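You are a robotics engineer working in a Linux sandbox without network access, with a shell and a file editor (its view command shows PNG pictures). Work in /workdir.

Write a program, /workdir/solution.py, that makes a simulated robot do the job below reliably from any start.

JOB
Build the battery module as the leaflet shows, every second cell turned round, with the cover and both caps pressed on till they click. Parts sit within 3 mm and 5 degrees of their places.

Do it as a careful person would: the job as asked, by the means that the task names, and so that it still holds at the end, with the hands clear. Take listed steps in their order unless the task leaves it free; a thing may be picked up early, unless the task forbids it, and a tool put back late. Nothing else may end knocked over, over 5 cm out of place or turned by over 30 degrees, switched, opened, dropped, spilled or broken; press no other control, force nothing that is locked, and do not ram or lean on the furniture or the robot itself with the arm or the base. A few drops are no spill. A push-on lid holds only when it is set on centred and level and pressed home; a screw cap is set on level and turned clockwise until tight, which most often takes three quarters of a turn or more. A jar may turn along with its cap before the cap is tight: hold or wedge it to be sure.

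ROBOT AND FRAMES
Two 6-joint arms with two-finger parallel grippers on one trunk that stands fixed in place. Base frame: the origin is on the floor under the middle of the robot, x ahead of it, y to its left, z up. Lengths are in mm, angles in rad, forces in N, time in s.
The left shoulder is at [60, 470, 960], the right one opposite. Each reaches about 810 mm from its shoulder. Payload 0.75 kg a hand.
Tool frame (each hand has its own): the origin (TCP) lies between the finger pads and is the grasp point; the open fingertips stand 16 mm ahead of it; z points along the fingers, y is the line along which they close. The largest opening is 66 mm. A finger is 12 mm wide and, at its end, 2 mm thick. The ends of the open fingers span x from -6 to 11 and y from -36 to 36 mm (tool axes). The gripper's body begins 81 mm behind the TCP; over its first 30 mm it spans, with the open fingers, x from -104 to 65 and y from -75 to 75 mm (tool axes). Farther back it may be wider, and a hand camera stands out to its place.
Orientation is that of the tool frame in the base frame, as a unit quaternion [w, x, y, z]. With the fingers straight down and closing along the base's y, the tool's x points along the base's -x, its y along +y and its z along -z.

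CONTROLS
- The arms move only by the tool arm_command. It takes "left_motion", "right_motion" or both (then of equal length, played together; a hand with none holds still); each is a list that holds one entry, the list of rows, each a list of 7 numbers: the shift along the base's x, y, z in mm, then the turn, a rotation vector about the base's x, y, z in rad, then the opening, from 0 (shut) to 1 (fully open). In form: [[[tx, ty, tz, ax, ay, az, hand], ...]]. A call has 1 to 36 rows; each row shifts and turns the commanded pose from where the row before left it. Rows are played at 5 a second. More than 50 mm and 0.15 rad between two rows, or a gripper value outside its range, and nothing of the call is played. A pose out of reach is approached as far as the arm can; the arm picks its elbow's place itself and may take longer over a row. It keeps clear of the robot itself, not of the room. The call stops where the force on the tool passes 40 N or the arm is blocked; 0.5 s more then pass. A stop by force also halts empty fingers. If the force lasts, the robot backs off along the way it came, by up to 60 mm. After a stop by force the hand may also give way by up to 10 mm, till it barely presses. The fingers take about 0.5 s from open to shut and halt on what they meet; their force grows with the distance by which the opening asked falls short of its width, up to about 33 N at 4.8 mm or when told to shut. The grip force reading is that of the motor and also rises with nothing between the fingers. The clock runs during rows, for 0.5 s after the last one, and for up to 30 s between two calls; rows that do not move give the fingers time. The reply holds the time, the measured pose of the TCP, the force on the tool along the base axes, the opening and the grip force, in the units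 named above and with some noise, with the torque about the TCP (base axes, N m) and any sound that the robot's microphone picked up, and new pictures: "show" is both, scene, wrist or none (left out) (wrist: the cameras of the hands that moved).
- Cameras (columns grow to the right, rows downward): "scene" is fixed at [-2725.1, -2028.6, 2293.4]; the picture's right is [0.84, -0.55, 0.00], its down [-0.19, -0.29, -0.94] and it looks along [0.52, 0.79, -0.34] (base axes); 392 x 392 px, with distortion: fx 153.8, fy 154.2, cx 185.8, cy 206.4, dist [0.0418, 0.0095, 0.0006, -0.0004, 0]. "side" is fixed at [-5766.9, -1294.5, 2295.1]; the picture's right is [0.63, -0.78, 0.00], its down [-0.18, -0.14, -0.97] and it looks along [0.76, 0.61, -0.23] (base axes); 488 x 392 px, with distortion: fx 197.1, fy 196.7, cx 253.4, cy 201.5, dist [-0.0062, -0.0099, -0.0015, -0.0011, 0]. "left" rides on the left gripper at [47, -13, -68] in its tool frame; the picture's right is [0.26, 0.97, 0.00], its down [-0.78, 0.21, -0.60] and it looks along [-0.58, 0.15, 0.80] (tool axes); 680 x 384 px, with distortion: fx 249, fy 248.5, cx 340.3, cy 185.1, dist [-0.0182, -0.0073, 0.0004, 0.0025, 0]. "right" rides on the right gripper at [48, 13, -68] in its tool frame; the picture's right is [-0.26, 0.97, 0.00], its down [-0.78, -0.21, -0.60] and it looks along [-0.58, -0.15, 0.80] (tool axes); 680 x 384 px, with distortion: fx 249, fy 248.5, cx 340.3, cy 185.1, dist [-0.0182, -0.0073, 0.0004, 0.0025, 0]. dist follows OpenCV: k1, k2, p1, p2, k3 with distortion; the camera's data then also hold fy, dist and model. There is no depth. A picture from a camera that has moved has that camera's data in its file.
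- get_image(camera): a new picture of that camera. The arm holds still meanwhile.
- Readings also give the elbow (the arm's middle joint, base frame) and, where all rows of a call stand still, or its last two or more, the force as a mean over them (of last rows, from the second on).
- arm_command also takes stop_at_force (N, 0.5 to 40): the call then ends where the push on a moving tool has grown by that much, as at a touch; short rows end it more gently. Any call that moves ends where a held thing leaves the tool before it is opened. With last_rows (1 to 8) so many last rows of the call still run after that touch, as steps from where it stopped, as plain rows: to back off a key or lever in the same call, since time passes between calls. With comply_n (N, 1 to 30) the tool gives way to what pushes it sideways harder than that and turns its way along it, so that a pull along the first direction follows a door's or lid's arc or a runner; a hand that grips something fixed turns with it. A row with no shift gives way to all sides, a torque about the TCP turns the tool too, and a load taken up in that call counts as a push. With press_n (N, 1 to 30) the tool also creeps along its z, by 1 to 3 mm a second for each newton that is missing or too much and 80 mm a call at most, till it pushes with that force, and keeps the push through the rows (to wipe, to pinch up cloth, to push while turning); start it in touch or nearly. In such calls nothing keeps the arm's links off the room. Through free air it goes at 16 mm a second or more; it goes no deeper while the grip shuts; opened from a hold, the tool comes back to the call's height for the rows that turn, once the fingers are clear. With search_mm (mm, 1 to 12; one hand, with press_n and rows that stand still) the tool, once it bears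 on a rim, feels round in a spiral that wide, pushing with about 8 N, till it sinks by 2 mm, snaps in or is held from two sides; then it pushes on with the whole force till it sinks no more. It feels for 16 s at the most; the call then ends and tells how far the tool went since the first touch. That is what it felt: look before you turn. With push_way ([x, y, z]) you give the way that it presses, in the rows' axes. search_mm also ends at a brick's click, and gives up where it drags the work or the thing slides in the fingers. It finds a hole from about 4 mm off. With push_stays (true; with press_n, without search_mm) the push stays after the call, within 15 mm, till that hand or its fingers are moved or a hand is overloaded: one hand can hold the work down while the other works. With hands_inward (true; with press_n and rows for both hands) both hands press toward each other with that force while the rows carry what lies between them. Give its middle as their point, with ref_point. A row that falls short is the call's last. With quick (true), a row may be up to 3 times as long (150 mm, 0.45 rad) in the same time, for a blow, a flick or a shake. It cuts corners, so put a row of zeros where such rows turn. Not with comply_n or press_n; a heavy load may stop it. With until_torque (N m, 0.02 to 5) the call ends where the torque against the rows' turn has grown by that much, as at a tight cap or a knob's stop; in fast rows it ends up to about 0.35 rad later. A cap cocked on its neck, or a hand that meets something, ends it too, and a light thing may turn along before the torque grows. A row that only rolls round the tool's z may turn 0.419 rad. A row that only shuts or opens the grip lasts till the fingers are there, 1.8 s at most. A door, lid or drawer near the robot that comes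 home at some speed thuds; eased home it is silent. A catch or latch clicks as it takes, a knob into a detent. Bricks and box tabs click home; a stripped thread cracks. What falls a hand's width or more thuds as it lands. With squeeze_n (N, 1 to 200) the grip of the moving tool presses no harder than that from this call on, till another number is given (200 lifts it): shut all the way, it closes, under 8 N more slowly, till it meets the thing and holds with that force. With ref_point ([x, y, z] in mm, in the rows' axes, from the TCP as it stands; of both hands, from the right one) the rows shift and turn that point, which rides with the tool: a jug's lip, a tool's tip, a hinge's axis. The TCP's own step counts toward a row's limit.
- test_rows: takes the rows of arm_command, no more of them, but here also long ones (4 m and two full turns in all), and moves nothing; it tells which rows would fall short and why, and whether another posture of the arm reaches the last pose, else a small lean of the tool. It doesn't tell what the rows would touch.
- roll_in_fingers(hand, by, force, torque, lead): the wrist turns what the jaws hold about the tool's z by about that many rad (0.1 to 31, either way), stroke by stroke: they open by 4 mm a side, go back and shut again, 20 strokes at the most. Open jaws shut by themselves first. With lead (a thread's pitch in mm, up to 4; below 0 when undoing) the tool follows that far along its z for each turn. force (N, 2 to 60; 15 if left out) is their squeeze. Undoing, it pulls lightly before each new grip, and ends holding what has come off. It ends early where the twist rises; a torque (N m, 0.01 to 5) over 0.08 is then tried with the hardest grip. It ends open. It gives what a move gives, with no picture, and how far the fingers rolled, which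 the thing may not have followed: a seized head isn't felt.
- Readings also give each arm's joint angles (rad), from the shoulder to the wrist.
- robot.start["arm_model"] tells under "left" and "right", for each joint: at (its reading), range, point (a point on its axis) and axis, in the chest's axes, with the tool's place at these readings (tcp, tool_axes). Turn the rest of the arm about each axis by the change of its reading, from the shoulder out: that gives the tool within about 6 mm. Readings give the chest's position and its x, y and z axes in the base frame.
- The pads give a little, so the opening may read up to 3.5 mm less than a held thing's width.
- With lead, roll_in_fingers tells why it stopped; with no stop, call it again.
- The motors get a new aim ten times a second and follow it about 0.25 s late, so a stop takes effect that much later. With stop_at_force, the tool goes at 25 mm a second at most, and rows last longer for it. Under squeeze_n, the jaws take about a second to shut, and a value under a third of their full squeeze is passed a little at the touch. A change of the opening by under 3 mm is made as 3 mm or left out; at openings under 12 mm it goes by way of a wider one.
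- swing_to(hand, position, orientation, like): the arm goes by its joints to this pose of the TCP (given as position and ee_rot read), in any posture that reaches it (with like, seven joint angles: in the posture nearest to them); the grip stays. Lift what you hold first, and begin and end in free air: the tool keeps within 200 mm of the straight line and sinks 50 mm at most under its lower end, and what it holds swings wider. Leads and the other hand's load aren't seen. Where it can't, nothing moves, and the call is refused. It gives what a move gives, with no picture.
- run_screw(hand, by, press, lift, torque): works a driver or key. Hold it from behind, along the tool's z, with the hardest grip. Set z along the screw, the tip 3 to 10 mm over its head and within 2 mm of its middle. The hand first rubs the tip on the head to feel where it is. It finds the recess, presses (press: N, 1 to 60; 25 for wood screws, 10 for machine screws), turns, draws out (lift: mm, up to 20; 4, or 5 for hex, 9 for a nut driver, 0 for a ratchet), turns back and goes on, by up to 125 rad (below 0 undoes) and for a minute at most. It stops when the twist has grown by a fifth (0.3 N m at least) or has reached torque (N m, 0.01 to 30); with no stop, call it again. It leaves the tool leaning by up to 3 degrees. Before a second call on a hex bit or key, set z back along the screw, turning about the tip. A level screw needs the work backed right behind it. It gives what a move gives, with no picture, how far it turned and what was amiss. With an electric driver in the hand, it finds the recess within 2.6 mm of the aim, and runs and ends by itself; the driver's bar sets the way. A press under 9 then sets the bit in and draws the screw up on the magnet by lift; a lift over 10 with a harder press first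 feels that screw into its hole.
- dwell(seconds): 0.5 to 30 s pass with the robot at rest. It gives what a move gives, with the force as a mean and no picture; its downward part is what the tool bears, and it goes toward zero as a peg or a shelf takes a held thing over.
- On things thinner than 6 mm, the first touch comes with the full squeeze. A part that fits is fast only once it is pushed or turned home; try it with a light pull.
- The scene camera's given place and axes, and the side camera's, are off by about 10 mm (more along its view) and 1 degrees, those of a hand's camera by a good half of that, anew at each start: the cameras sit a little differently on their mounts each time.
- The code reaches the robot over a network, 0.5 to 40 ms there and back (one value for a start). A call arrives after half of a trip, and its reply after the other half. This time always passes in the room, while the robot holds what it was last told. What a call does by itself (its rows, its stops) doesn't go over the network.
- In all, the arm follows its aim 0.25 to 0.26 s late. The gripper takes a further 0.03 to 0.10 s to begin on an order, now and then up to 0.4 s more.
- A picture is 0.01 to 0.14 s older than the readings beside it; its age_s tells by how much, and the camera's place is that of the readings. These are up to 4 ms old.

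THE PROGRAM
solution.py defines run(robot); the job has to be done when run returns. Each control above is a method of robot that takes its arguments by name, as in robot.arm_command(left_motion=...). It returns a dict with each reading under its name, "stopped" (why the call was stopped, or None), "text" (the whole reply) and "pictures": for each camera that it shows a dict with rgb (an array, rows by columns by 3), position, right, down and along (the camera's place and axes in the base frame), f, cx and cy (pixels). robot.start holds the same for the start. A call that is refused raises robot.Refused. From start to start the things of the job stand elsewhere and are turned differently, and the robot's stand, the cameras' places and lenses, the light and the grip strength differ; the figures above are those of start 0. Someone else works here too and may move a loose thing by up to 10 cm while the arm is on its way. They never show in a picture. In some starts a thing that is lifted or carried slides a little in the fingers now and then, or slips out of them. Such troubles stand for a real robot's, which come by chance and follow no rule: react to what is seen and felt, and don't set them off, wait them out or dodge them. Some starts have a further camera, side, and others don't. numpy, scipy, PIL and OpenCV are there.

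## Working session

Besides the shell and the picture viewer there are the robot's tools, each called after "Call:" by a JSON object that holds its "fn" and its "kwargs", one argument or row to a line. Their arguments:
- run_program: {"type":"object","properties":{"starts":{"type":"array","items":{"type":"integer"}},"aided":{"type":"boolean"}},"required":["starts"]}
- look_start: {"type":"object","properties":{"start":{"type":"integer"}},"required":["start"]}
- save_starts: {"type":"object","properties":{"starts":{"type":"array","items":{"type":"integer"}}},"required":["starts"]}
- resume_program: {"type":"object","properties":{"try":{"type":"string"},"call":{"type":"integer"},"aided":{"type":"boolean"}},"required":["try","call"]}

Start 0 reads:
clock: 0.0
left_position: [324.9, 140.5, 1041.2]
left_ee_rot: [-0.003, 0.001, 1.0, 0.004]
left_wrist_force: [1.1, -0.6, 0.8]
left_torque: [-0.04, 0.0, 0.01]
left_width: 65.9
left_grasp_force: 0.1
left_joint angles: [0.894, 0.225, 0.0, 1.34, 0.0, 1.588, 0.89]
left_elbow: [138.0, 372.9, 1239.1]
right_position: [304.2, -738.7, 1020.5]
right_ee_rot: [-0.012, 0.0, 1.0, 0.013]
right_wrist_force: [0.1, 0.0, 0.5]
right_torque: [-0.02, 0.01, 0.03]
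right_width: 65.9
right_grasp_force: 0.0
right_joint angles: [-0.833, 0.044, 0.0, 1.651, 0.0, 1.484, -0.833]
right_elbow: [108.9, -524.0, 1257.0]
chest position: [-0.0, -0.2, 959.8]
chest axes: [[1.0, -0.0004, 0.0], [0.0004, 1.0, 0.0], [0.0, 0.0, 1.0]]
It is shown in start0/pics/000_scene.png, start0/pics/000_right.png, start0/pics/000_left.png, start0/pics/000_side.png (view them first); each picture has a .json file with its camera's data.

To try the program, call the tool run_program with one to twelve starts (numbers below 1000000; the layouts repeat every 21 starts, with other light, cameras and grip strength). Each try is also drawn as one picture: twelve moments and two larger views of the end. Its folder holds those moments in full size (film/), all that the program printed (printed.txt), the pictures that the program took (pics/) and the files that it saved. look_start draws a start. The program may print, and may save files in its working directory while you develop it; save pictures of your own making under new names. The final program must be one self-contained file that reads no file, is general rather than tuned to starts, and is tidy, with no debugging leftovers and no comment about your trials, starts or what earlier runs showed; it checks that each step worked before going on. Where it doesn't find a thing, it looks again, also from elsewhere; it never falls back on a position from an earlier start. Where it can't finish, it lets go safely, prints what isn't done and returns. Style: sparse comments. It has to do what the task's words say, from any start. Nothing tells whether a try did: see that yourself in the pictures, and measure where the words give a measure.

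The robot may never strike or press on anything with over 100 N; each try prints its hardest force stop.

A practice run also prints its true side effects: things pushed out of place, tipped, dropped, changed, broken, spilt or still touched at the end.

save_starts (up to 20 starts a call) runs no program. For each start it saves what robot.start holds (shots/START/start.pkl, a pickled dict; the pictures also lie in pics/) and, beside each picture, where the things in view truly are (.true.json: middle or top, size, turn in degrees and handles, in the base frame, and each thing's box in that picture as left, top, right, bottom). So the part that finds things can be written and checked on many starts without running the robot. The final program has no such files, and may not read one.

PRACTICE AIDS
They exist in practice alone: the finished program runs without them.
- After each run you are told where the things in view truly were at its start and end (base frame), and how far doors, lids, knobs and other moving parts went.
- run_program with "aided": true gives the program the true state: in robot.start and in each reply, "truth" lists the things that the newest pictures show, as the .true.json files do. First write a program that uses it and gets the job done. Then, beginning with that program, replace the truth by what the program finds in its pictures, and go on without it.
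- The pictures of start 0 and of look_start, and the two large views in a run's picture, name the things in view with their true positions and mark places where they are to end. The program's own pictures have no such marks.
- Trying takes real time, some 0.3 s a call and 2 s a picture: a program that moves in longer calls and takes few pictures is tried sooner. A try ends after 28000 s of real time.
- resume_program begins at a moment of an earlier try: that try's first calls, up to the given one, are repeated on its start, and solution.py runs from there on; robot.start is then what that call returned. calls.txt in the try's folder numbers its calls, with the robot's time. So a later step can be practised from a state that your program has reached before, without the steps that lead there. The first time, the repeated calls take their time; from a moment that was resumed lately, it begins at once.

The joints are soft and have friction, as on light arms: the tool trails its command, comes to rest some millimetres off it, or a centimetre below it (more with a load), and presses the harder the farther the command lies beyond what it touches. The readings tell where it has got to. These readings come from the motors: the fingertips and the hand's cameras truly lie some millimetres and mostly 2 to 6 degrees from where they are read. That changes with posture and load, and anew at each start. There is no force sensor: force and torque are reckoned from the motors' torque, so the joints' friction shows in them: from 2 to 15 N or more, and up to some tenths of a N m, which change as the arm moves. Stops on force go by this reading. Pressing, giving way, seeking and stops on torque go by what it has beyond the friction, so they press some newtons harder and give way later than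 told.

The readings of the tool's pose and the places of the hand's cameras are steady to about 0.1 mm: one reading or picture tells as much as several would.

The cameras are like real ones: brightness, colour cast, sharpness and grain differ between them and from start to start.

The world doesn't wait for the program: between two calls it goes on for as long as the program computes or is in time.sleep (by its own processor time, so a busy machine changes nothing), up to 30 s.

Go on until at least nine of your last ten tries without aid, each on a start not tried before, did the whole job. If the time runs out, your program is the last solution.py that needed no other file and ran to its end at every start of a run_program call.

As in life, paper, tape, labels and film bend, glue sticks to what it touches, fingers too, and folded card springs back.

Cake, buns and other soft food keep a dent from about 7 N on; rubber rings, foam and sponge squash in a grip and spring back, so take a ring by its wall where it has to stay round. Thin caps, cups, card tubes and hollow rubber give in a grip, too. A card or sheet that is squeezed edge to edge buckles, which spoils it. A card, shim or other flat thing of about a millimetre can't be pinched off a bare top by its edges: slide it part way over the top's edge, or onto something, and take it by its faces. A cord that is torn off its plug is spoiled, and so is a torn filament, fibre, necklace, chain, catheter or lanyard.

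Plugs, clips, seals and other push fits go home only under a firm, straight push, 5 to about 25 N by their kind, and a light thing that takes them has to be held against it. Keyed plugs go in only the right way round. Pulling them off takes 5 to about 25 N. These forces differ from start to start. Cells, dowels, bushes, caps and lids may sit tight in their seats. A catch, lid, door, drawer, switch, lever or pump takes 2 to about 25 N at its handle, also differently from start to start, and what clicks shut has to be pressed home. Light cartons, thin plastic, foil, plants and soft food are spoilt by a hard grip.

```bash
cd /workdir; ls -laR . | head -100; nproc; free -g; python3 -c "import sys, numpy, scipy, cv2, PIL; print(sys.version, numpy.__version__, scipy.__version__, cv2.__version__, PIL.__version__)"; pip list 2>/dev/null
```

```text
.:
total 16
drwxr-xr-x  4 agent agent 4096 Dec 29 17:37 .
drwxr-xr-x 22 root  root  4096 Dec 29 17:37 ..
drwxr-xr-x  2 agent agent 4096 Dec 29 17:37 pics
drwxr-xr-x  3 agent agent 4096 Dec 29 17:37 start0

./pics:
total 8
drwxr-xr-x 2 agent agent 4096 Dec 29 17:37 .
drwxr-xr-x 4 agent agent 4096 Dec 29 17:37 ..

./start0:
total 12
drwxr-xr-x 3 agent agent 4096 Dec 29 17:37 .
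drwxr-xr-x 4 agent agent 4096 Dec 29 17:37 ..
drwxr-xr-x 2 agent agent 4096 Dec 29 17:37 pics

./start0/pics:
total 1184
drwxr-xr-x 2 agent agent   4096 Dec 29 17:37 .
drwxr-xr-x 3 agent agent   4096 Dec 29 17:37 ..
-rw-r--r-- 1 agent agent    274 Jan  1  1970 000_left.json
-rw-r--r-- 1 agent agent 358551 Jan  1  1970 000_left.png
-rw-r--r-- 1 agent agent    277 Jan  1  1970 000_right.json
-rw-r--r-- 1 agent agent 314293 Jan  1  1970 000_right.png
-rw-r--r-- 1 agent agent    278 Jan  1  1970 000_scene.json
-rw-r--r-- 1 agent agent 196825 Jan  1  1970 000_scene.png
-rw-r--r-- 1 agent agent    281 Jan  1  1970 000_side.json
-rw-r--r-- 1 agent agent 310581 Jan  1  1970 000_side.png
2
               total        used        free      shared  buff/cache   available
Mem:               3           0           3           0           0           3
Swap:              0           0           0
3.13.15 (main, Aug  5 2026, 12:25:43) [GCC 15.3.0] 2.3.5 1.16.1 4.12.0 12.3.0
```

View /workdir/start0/pics/000_scene.png

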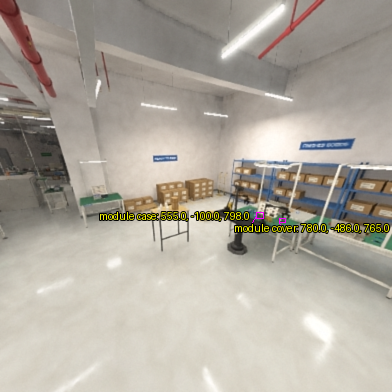

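View /workdir/start0/pics/000_right.png

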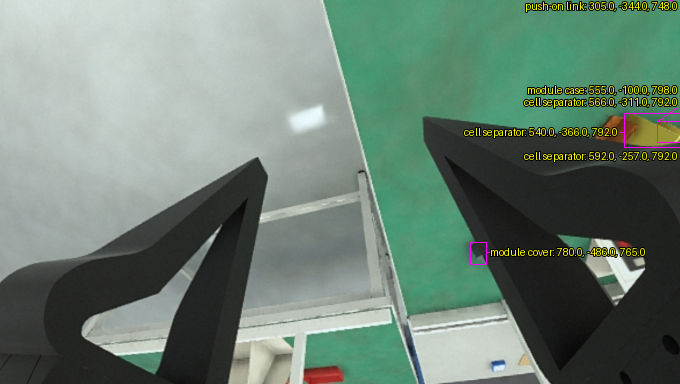

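View /workdir/start0/pics/000_left.png

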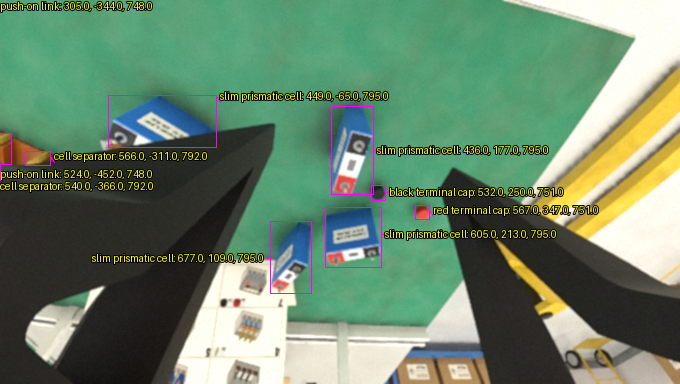

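View /workdir/start0/pics/000_side.png

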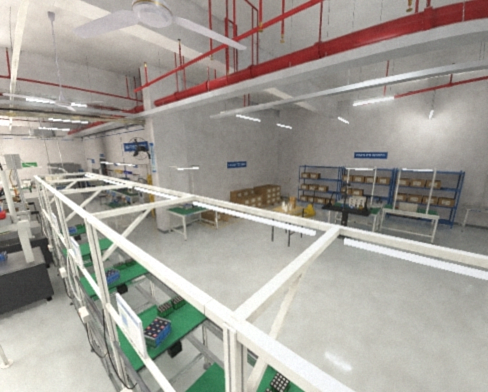

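Call:
{"fn": "save_starts", "kwargs": {
  "starts": [0,1,2,3,4,5,6,7,8,9,10,11,12,13,14,15,16,17,18,19]
}}

```text
shots/0: start.pkl, pics/000_scene.true.json, pics/000_right.true.json, pics/000_left.true.json, pics/000_side.true.json
shots/1: start.pkl, pics/000_scene.true.json, pics/000_right.true.json, pics/000_left.true.json
shots/2: start.pkl, pics/000_scene.true.json, pics/000_right.true.json, pics/000_left.true.json
shots/3: start.pkl, pics/000_scene.true.json, pics/000_right.true.json, pics/000_left.true.json
shots/4: start.pkl, pics/000_scene.true.json, pics/000_right.true.json, pics/000_left.true.json
shots/5: start.pkl, pics/000_scene.true.json, pics/000_right.true.json, pics/000_left.true.json
shots/6: start.pkl, pics/000_scene.true.json, pics/000_right.true.json, pics/000_left.true.json, pics/000_side.true.json
shots/7: start.pkl, pics/000_scene.true.json, pics/000_right.true.json, pics/000_left.true.json
shots/8: start.pkl, pics/000_scene.true.json, pics/000_right.true.json, pics/000_left.true.json
shots/9: start.pkl, pics/000_scene.true.json, pics/000_right.true.json, pics/000_left.true.json
shots/10: start.pkl, pics/000_scene.true.json, pics/000_right.true.json, pics/000_left.true.json
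shots/11: start.pkl, pics/000_scene.true.json, pics/000_right.true.json, pics/000_left.true.json
shots/12: start.pkl, pics/000_scene.true.json, pics/000_right.true.json, pics/000_left.true.json
shots/13: start.pkl, pics/000_scene.true.json, pics/000_right.true.json, pics/000_left.true.json
shots/14: start.pkl, pics/000_scene.true.json, pics/000_right.true.json, pics/000_left.true.json, pics/000_side.true.json
shots/15: start.pkl, pics/000_scene.true.json, pics/000_right.true.json, pics/000_left.true.json
shots/16: start.pkl, pics/000_scene.true.json, pics/000_right.true.json, pics/000_left.true.json, pics/000_side.true.json
shots/17: start.pkl, pics/000_scene.true.json, pics/000_right.true.json, pics/000_left.true.json
shots/18: start.pkl, pics/000_scene.true.json, pics/000_right.true.json, pics/000_left.true.json
shots/19: start.pkl, pics/000_scene.true.json, pics/000_right.true.json, pics/000_left.true.json
```

```bash
cd /workdir; cat start0/pics/*.json
```

```text
{"position": [277.7, 126.5, 1109.0], "right": [-0.2545, 0.9671, 0.0087], "down": [0.7793, 0.1997, 0.594], "along": [0.5728, 0.1579, -0.8044], "f": 249.0, "cx": 340.3, "cy": 185.1, "fy": 248.5, "dist": [-0.0182, -0.0073, 0.0004, 0.0025, 0], "model": "radial", "age_s": 0.022}{"position": [257.8, -727.4, 1089.2], "right": [0.2568, 0.9663, 0.0183], "down": [0.7892, -0.2206, 0.5732], "along": [0.5579, -0.1328, -0.8192], "f": 249.0, "cx": 340.3, "cy": 185.1, "fy": 248.5, "dist": [-0.0182, -0.0073, 0.0004, 0.0025, 0], "model": "radial", "age_s": 0.039}{"position": [-2725.1, -2028.6, 2293.4], "right": [0.8354, -0.5497, 0.0], "down": [-0.1879, -0.2855, -0.9398], "along": [0.5166, 0.7851, -0.3418], "f": 153.8, "cx": 185.8, "cy": 206.4, "fy": 154.2, "dist": [0.0418, 0.0095, 0.0006, -0.0004, 0], "model": "radial", "age_s":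 0.028}{"position": [-5766.9, -1294.5, 2295.1], "right": [0.6293, -0.7771, 0.0], "down": [-0.1776, -0.1438, -0.9735], "along": [0.7566, 0.6127, -0.2285], "f": 197.1, "cx": 253.4, "cy": 201.5, "fy": 196.7, "dist": [-0.0062, -0.0099, -0.0015, -0.0011, 0], "model": "radial", "age_s": 0.032}
```

```bash
cd /workdir; ls -R shots/0; cat shots/0/pics/000_scene.true.json; echo; cat shots/0/pics/000_left.true.json; echo;  cat shots/0/pics/000_right.true.json; python3 -c "
import pickle
d=pickle.load(open('shots/0/start.pkl','rb'))
for k,v in d.items():
    if k=='pictures':
        for c,p in v.items(): print(c,{a:(b if a!='rgb' else b.shape) for a,b in p.items()})
    else: print(k,':',v)
"
```

```text
shots/0:
pics
start.pkl

shots/0/pics:
000_left.json
000_left.png
000_left.true.json
000_right.json
000_right.png
000_right.true.json
000_scene.json
000_scene.png
000_scene.true.json
000_side.json
000_side.png
000_side.true.json
{"time_s": 0.0, "things": [{"name": "slim prismatic cell", "centre": [449.0, -65.0, 795.0], "size": [28.0, 90.0, 111.0], "yaw": -32.0, "tilt": 0, "foot_top_z": [740.0, 851.0]}, {"name": "slim prismatic cell", "centre": [677.0, 109.0, 795.0], "size": [28.0, 90.0, 111.0], "yaw": -117.0, "tilt": 0, "foot_top_z": [740.0, 851.0]}, {"name": "slim prismatic cell", "centre": [436.0, 177.0, 795.0], "size": [28.0, 90.0, 111.0], "yaw": -96.0, "tilt": 0, "foot_top_z": [740.0, 851.0]}, {"name": "slim prismatic cell", "centre": [605.0, 213.0, 795.0], "size": [28.0, 90.0, 111.0], "yaw": -159.0, "tilt": 0, "foot_top_z": [740.0, 851.0]}, {"name": "cell separator", "centre": [592.0, -257.0, 792.0], "size": [3.0, 89.0, 93.0], "yaw": -115.0, "tilt": 0, "foot_top_z": [746.0, 839.0]}, {"name": "push-on link", "centre": [524.0, -452.0, 748.0], "size": [52.0, 18.0, 16.0], "yaw":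 65.0, "tilt": 0, "foot_top_z": [740.0, 756.0]}, {"name": "cell separator", "centre": [566.0, -311.0, 792.0], "size": [3.0, 89.0, 93.0], "yaw": -115.0, "tilt": 0, "foot_top_z": [746.0, 839.0]}, {"name": "cell separator", "centre": [540.0, -366.0, 792.0], "size": [3.0, 89.0, 93.0], "yaw": -115.0, "tilt": 0, "foot_top_z": [746.0, 839.0]}, {"name": "push-on link", "centre": [305.0, -344.0, 748.0], "size": [52.0, 18.0, 16.0], "yaw": -25.0, "tilt": 0, "foot_top_z": [740.0, 756.0]}, {"name": "module cover", "centre": [780.0, -486.0, 765.0], "size": [152.0, 107.0, 51.0], "yaw": 38.0, "tilt": 0, "foot_top_z": [740.0, 791.0], "box": [279, 218, 285, 222]}, {"name": "black terminal cap", "centre": [532.0, 250.0, 751.0], "size": [24.0, 24.0, 22.0], "yaw": 69.0, "tilt": 0, "foot_top_z": [740.0, 762.0]}, {"name": "red terminal cap", "centre": [567.0, 347.0, 751.0], "size": [24.0, 24.0, 22.0], "yaw": -137.0, "tilt": 0, "foot_top_z": [740.0, 762.0]}, {"name": "module case", "centre": [555.0, -100.0, 798.0], "size": [144.0, 99.0, 100.0], "yaw": -90.0, "tilt": 0, "foot_top_z": [748.0, 848.0], "box": [256, 212, 263, 218]}]}
{"time_s": 0.0, "things": [{"name": "slim prismatic cell", "centre": [449.0, -65.0, 795.0], "size": [28.0, 90.0, 111.0], "yaw": -32.0, "tilt": 0, "foot_top_z": [740.0, 851.0], "box": [108, 95, 216, 147]}, {"name": "slim prismatic cell", "centre": [677.0, 109.0, 795.0], "size": [28.0, 90.0, 111.0], "yaw": -117.0, "tilt": 0, "foot_top_z": [740.0, 851.0], "box": [270, 221, 311, 293]}, {"name": "slim prismatic cell", "centre": [436.0, 177.0, 795.0], "size": [28.0, 90.0, 111.0], "yaw": -96.0, "tilt": 0, "foot_top_z": [740.0, 851.0], "box": [331, 106, 373, 194]}, {"name": "slim prismatic cell", "centre": [605.0, 213.0, 795.0], "size": [28.0, 90.0, 111.0], "yaw": -159.0, "tilt":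 0, "foot_top_z": [740.0, 851.0], "box": [325, 207, 381, 267]}, {"name": "cell separator", "centre": [592.0, -257.0, 792.0], "size": [3.0, 89.0, 93.0], "yaw": -115.0, "tilt": 0, "foot_top_z": [746.0, 839.0]}, {"name": "push-on link", "centre": [524.0, -452.0, 748.0], "size": [52.0, 18.0, 16.0], "yaw": 65.0, "tilt": 0, "foot_top_z": [740.0, 756.0], "box": [-45, 125, -18, 151]}, {"name": "cell separator", "centre": [566.0, -311.0, 792.0], "size": [3.0, 89.0, 93.0], "yaw": -115.0, "tilt": 0, "foot_top_z": [746.0, 839.0], "box": [25, 151, 50, 165]}, {"name": "cell separator", "centre": [540.0, -366.0, 792.0], "size": [3.0, 89.0, 93.0], "yaw": -115.0, "tilt": 0, "foot_top_z": [746.0, 839.0], "box": [-33, 133, 11, 164]}, {"name": "push-on link", "centre": [305.0, -344.0, 748.0], "size": [52.0, 18.0, 16.0], "yaw": -25.0, "tilt": 0, "foot_top_z": [740.0, 756.0], "box": [-27, -21, -1, 31]}, {"name": "module cover", "centre": [780.0, -486.0, 765.0], "size": [152.0, 107.0, 51.0], "yaw": 38.0, "tilt": 0, "foot_top_z": [740.0, 791.0]}, {"name": "black terminal cap", "centre": [532.0, 250.0, 751.0], "size": [24.0, 24.0, 22.0], "yaw": 69.0, "tilt": 0, "foot_top_z": [740.0, 762.0], "box": [371, 185, 385, 200]}, {"name": "red terminal cap", "centre": [567.0, 347.0, 751.0], "size": [24.0, 24.0, 22.0], "yaw": -137.0, "tilt": 0, "foot_top_z": [740.0, 762.0], "box": [415, 205, 429, 219]}, {"name": "module case", "centre": [555.0, -100.0, 798.0], "size": [144.0, 99.0, 100.0], "yaw": -90.0, "tilt": 0, "foot_top_z": [748.0, 848.0]}]}
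{"time_s": 0.0, "things": [{"name": "slim prismatic cell", "centre": [449.0, -65.0, 795.0], "size": [28.0, 90.0, 111.0], "yaw": -32.0, "tilt": 0, "foot_top_z": [740.0, 851.0]}, {"name": "slim prismatic cell", "centre": [677.0, 109.0, 795.0], "size": [28.0, 90.0, 111.0], "yaw": -117.0, "tilt": 0, "foot_top_z": [740.0, 851.0]}, {"name": "slim prismatic cell", "centre": [436.0, 177.0, 795.0], "size": [28.0, 90.0, 111.0], "yaw": -96.0, "tilt": 0, "foot_top_z": [740.0, 851.0]}, {"name": "slim prismatic cell", "centre": [605.0, 213.0, 795.0], "size": [28.0, 90.0, 111.0], "yaw": -159.0, "tilt": 0, "foot_top_z": [740.0, 851.0]}, {"name": "cell separator", "centre": [592.0, -257.0, 792.0], "size": [3.0, 89.0, 93.0], "yaw": -115.0, "tilt": 0, "foot_top_z": [746.0, 839.0], "box": [684, 128, 702, 137]}, {"name": "push-on link", "centre": [524.0, -452.0, 748.0], "size": [52.0, 18.0, 16.0], "yaw": 65.0, "tilt": 0, "foot_top_z": [740.0, 756.0]}, {"name": "cell separator", "centre": [566.0, -311.0, 792.0], "size": [3.0, 89.0, 93.0], "yaw": -115.0, "tilt": 0, "foot_top_z": [746.0, 839.0], "box": [657, 121, 695, 142]}, {"name": "cell separator", "centre": [540.0, -366.0, 792.0], "size": [3.0, 89.0, 93.0], "yaw": -115.0, "tilt": 0, "foot_top_z": [746.0, 839.0], "box": [624, 113, 682, 147]}, {"name": "push-on link", "centre": [305.0, -344.0, 748.0], "size": [52.0, 18.0, 16.0], "yaw": -25.0, "tilt": 0, "foot_top_z": [740.0, 756.0], "box": [648, -58, 696, -5]}, {"name": "module cover", "centre": [780.0, -486.0, 765.0], "size": [152.0, 107.0, 51.0], "yaw": 38.0, "tilt": 0, "foot_top_z": [740.0, 791.0], "box": [470, 242, 486, 264]}, {"name": "black terminal cap", "centre": [532.0, 250.0, 751.0], "size": [24.0, 24.0, 22.0], "yaw": 69.0, "tilt": 0, "foot_top_z": [740.0, 762.0]}, {"name": "red terminal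 cap", "centre": [567.0, 347.0, 751.0], "size": [24.0, 24.0, 22.0], "yaw": -137.0, "tilt": 0, "foot_top_z": [740.0, 762.0]}, {"name": "module case", "centre": [555.0, -100.0, 798.0], "size": [144.0, 99.0, 100.0], "yaw": -90.0, "tilt": 0, "foot_top_z": [748.0, 848.0], "box": [721, 87, 749, 135]}]}stopped : None
text : clock: 0.0
left_position: [324.9, 140.5, 1041.2]
left_ee_rot: [-0.003, 0.001, 1.0, 0.004]
left_wrist_force: [1.1, -0.6, 0.8]
left_torque: [-0.04, 0.0, 0.01]
left_width: 65.9
left_grasp_force: 0.1
left_joint angles: [0.894, 0.225, 0.0, 1.34, 0.0, 1.588, 0.89]
left_elbow: [138.0, 372.9, 1239.1]
right_position: [304.2, -738.7, 1020.5]
right_ee_rot: [-0.012, 0.0, 1.0, 0.013]
right_wrist_force: [0.1, 0.0, 0.5]
right_torque: [-0.02, 0.01, 0.03]
right_width: 65.9
right_grasp_force: 0.0
right_joint angles: [-0.833, 0.044, 0.0, 1.651, 0.0, 1.484, -0.833]
right_elbow: [108.9, -524.0, 1257.0]
chest position: [-0.0, -0.2, 959.8]
chest axes: [[1.0, -0.0004, 0.0], [0.0004, 1.0, 0.0], [0.0, 0.0, 1.0]]
clock : 0.0
left_position : [324.9, 140.5, 1041.2]
left_ee_rot : [-0.003, 0.001, 1.0, 0.004]
left_wrist_force : [1.1, -0.6, 0.8]
left_torque : [-0.04, 0.0, 0.01]
left_width : 65.9
left_grasp_force : 0.1
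left_joint angles : [0.894, 0.225, 0.0, 1.34, 0.0, 1.588, 0.89]
left_elbow : [138.0, 372.9, 1239.1]
right_position : [304.2, -738.7, 1020.5]
right_ee_rot : [-0.012, 0.0, 1.0, 0.013]
right_wrist_force : [0.1, 0.0, 0.5]
right_torque : [-0.02, 0.01, 0.03]
right_width : 65.9
right_grasp_force : 0.0
right_joint angles : [-0.833, 0.044, 0.0, 1.651, 0.0, 1.484, -0.833]
right_elbow : [108.9, -524.0, 1257.0]
chest position : [-0.0, -0.2, 959.8]
chest axes : [[1.0, -0.0004, 0.0], [0.0004, 1.0, 0.0], [0.0, 0.0, 1.0]]
scene {'position': array([-2725.1, -2028.6,  2293.4]), 'right': array([ 0.8354, -0.5497,  0.    ]), 'down': array([-0.1879, -0.2855, -0.9398]), 'along': array([ 0.5166,  0.7851, -0.3418]), 'f': 153.8, 'cx': 185.8, 'cy': 206.4, 'fy': 154.2, 'dist': array([ 0.0418,  0.0095,  0.0006, -0.0004,  0.    ]), 'model': 'radial', 'age_s': 0.028, 'rgb': (392, 392, 3)}
right {'position': array([ 257.8, -727.4, 1089.2]), 'right': array([0.2568, 0.9663, 0.0183]), 'down': array([ 0.7892, -0.2206,  0.5732]), 'along': array([ 0.5579, -0.1328, -0.8192]), 'f': 249.0, 'cx': 340.3, 'cy': 185.1, 'fy': 248.5, 'dist': array([-0.0182, -0.0073,  0.0004,  0.0025,  0.    ]), 'model': 'radial', 'age_s': 0.039, 'rgb': (384, 680, 3)}
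left {'position': array([ 277.7,  126.5, 1109. ]), 'right': array([-0.2545,  0.9671,  0.0087]), 'down': array([0.7793, 0.1997, 0.594 ]), 'along': array([ 0.5728,  0.1579, -0.8044]), 'f': 249.0, 'cx': 340.3, 'cy': 185.1, 'fy': 248.5, 'dist': array([-0.0182, -0.0073,  0.0004,  0.0025,  0.    ]), 'model': 'radial', 'age_s': 0.022, 'rgb': (384, 680, 3)}
side {'position': array([-5766.9, -1294.5,  2295.1]), 'right': array([ 0.6293, -0.7771,  0.    ]), 'down': array([-0.1776, -0.1438, -0.9735]), 'along': array([ 0.7566,  0.6127, -0.2285]), 'f': 197.1, 'cx': 253.4, 'cy': 201.5, 'fy': 196.7, 'dist': array([-0.0062, -0.0099, -0.0015, -0.0011,  0.    ]), 'model': 'radial', 'age_s': 0.032, 'rgb': (392, 488, 3)}
arm_model : {'left': {'at': [0.89326, 0.22445, 0.0, 1.34059, -0.00017, 1.58755, 0.89082], 'range': [[-3.05433, 3.05433], [-1.81514, 1.22173], [0.0, 0.0], [0.03491, 3.10669], [-3.05433, 3.05433], [-1.8326, 2.19911], [-3.05433, 3.05433]], 'point': [[60.0, 470.0, -48.0], [60.0, 470.0, 0.0], [60.0, 470.0, 0.0], [138.3, 372.7, 279.2], [263.6, 216.9, 280.4], [326.3, 139.0, 281.0], [325.6, 139.9, 176.2]], 'axis': [[0.0, 0.0, -1.0], [0.7791, 0.6269, 0.0], [0.0, 0.0, 0.0], [0.7791, 0.6269, 0.0], [-0.6269, 0.7791, -0.0058], [0.7791, 0.6269, 0.0002], [0.0067, -0.0086, 0.9999]], 'slides': [False, False, False, False, False, False, False], 'tcp': [325.1, 140.8, 81.2], 'tool_axes': [[-1.0, 0.0016, 0.0059], [0.0016, 1.0, 0.0086], [-0.0059, 0.0086, -0.9999]]}, 'right': {'at': [-0.83235, 0.04398, 0.0, 1.65038, -0.00035, 1.48318, -0.8327], 'range': [[-3.05433, 3.05433], [-1.81514, 1.22173], [0.0, 0.0], [0.03491, 3.10669], [-3.05433, 3.05433], [-1.8326, 2.19911], [-3.05433, 3.05433]], 'point': [[60.0, -470.0, -48.1], [60.0, -470.0, 0.0], [60.0, -470.0, 0.0], [108.9, -523.7, 297.1], [242.5, -670.5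, 272.5], [309.3, -743.9, 260.1], [306.8, -741.1, 155.5]], 'axis': [[0.0, 0.0, 1.0], [0.7395, 0.6732, 0.0], [0.0, 0.0, 0.0], [0.7395, 0.6732, 0.0], [0.668, -0.7339, -0.1232], [0.7395, 0.6732, -0.0003], [-0.0244, 0.0263, -0.9994]], 'slides': [False, False, False, False, False, False, False], 'tcp': [304.5, -738.6, 60.5], 'tool_axes': [[-0.9997, 0.0001, 0.0236], [0.0007, 0.9997, 0.0263], [-0.0236, 0.0263, -0.9994]]}}
```

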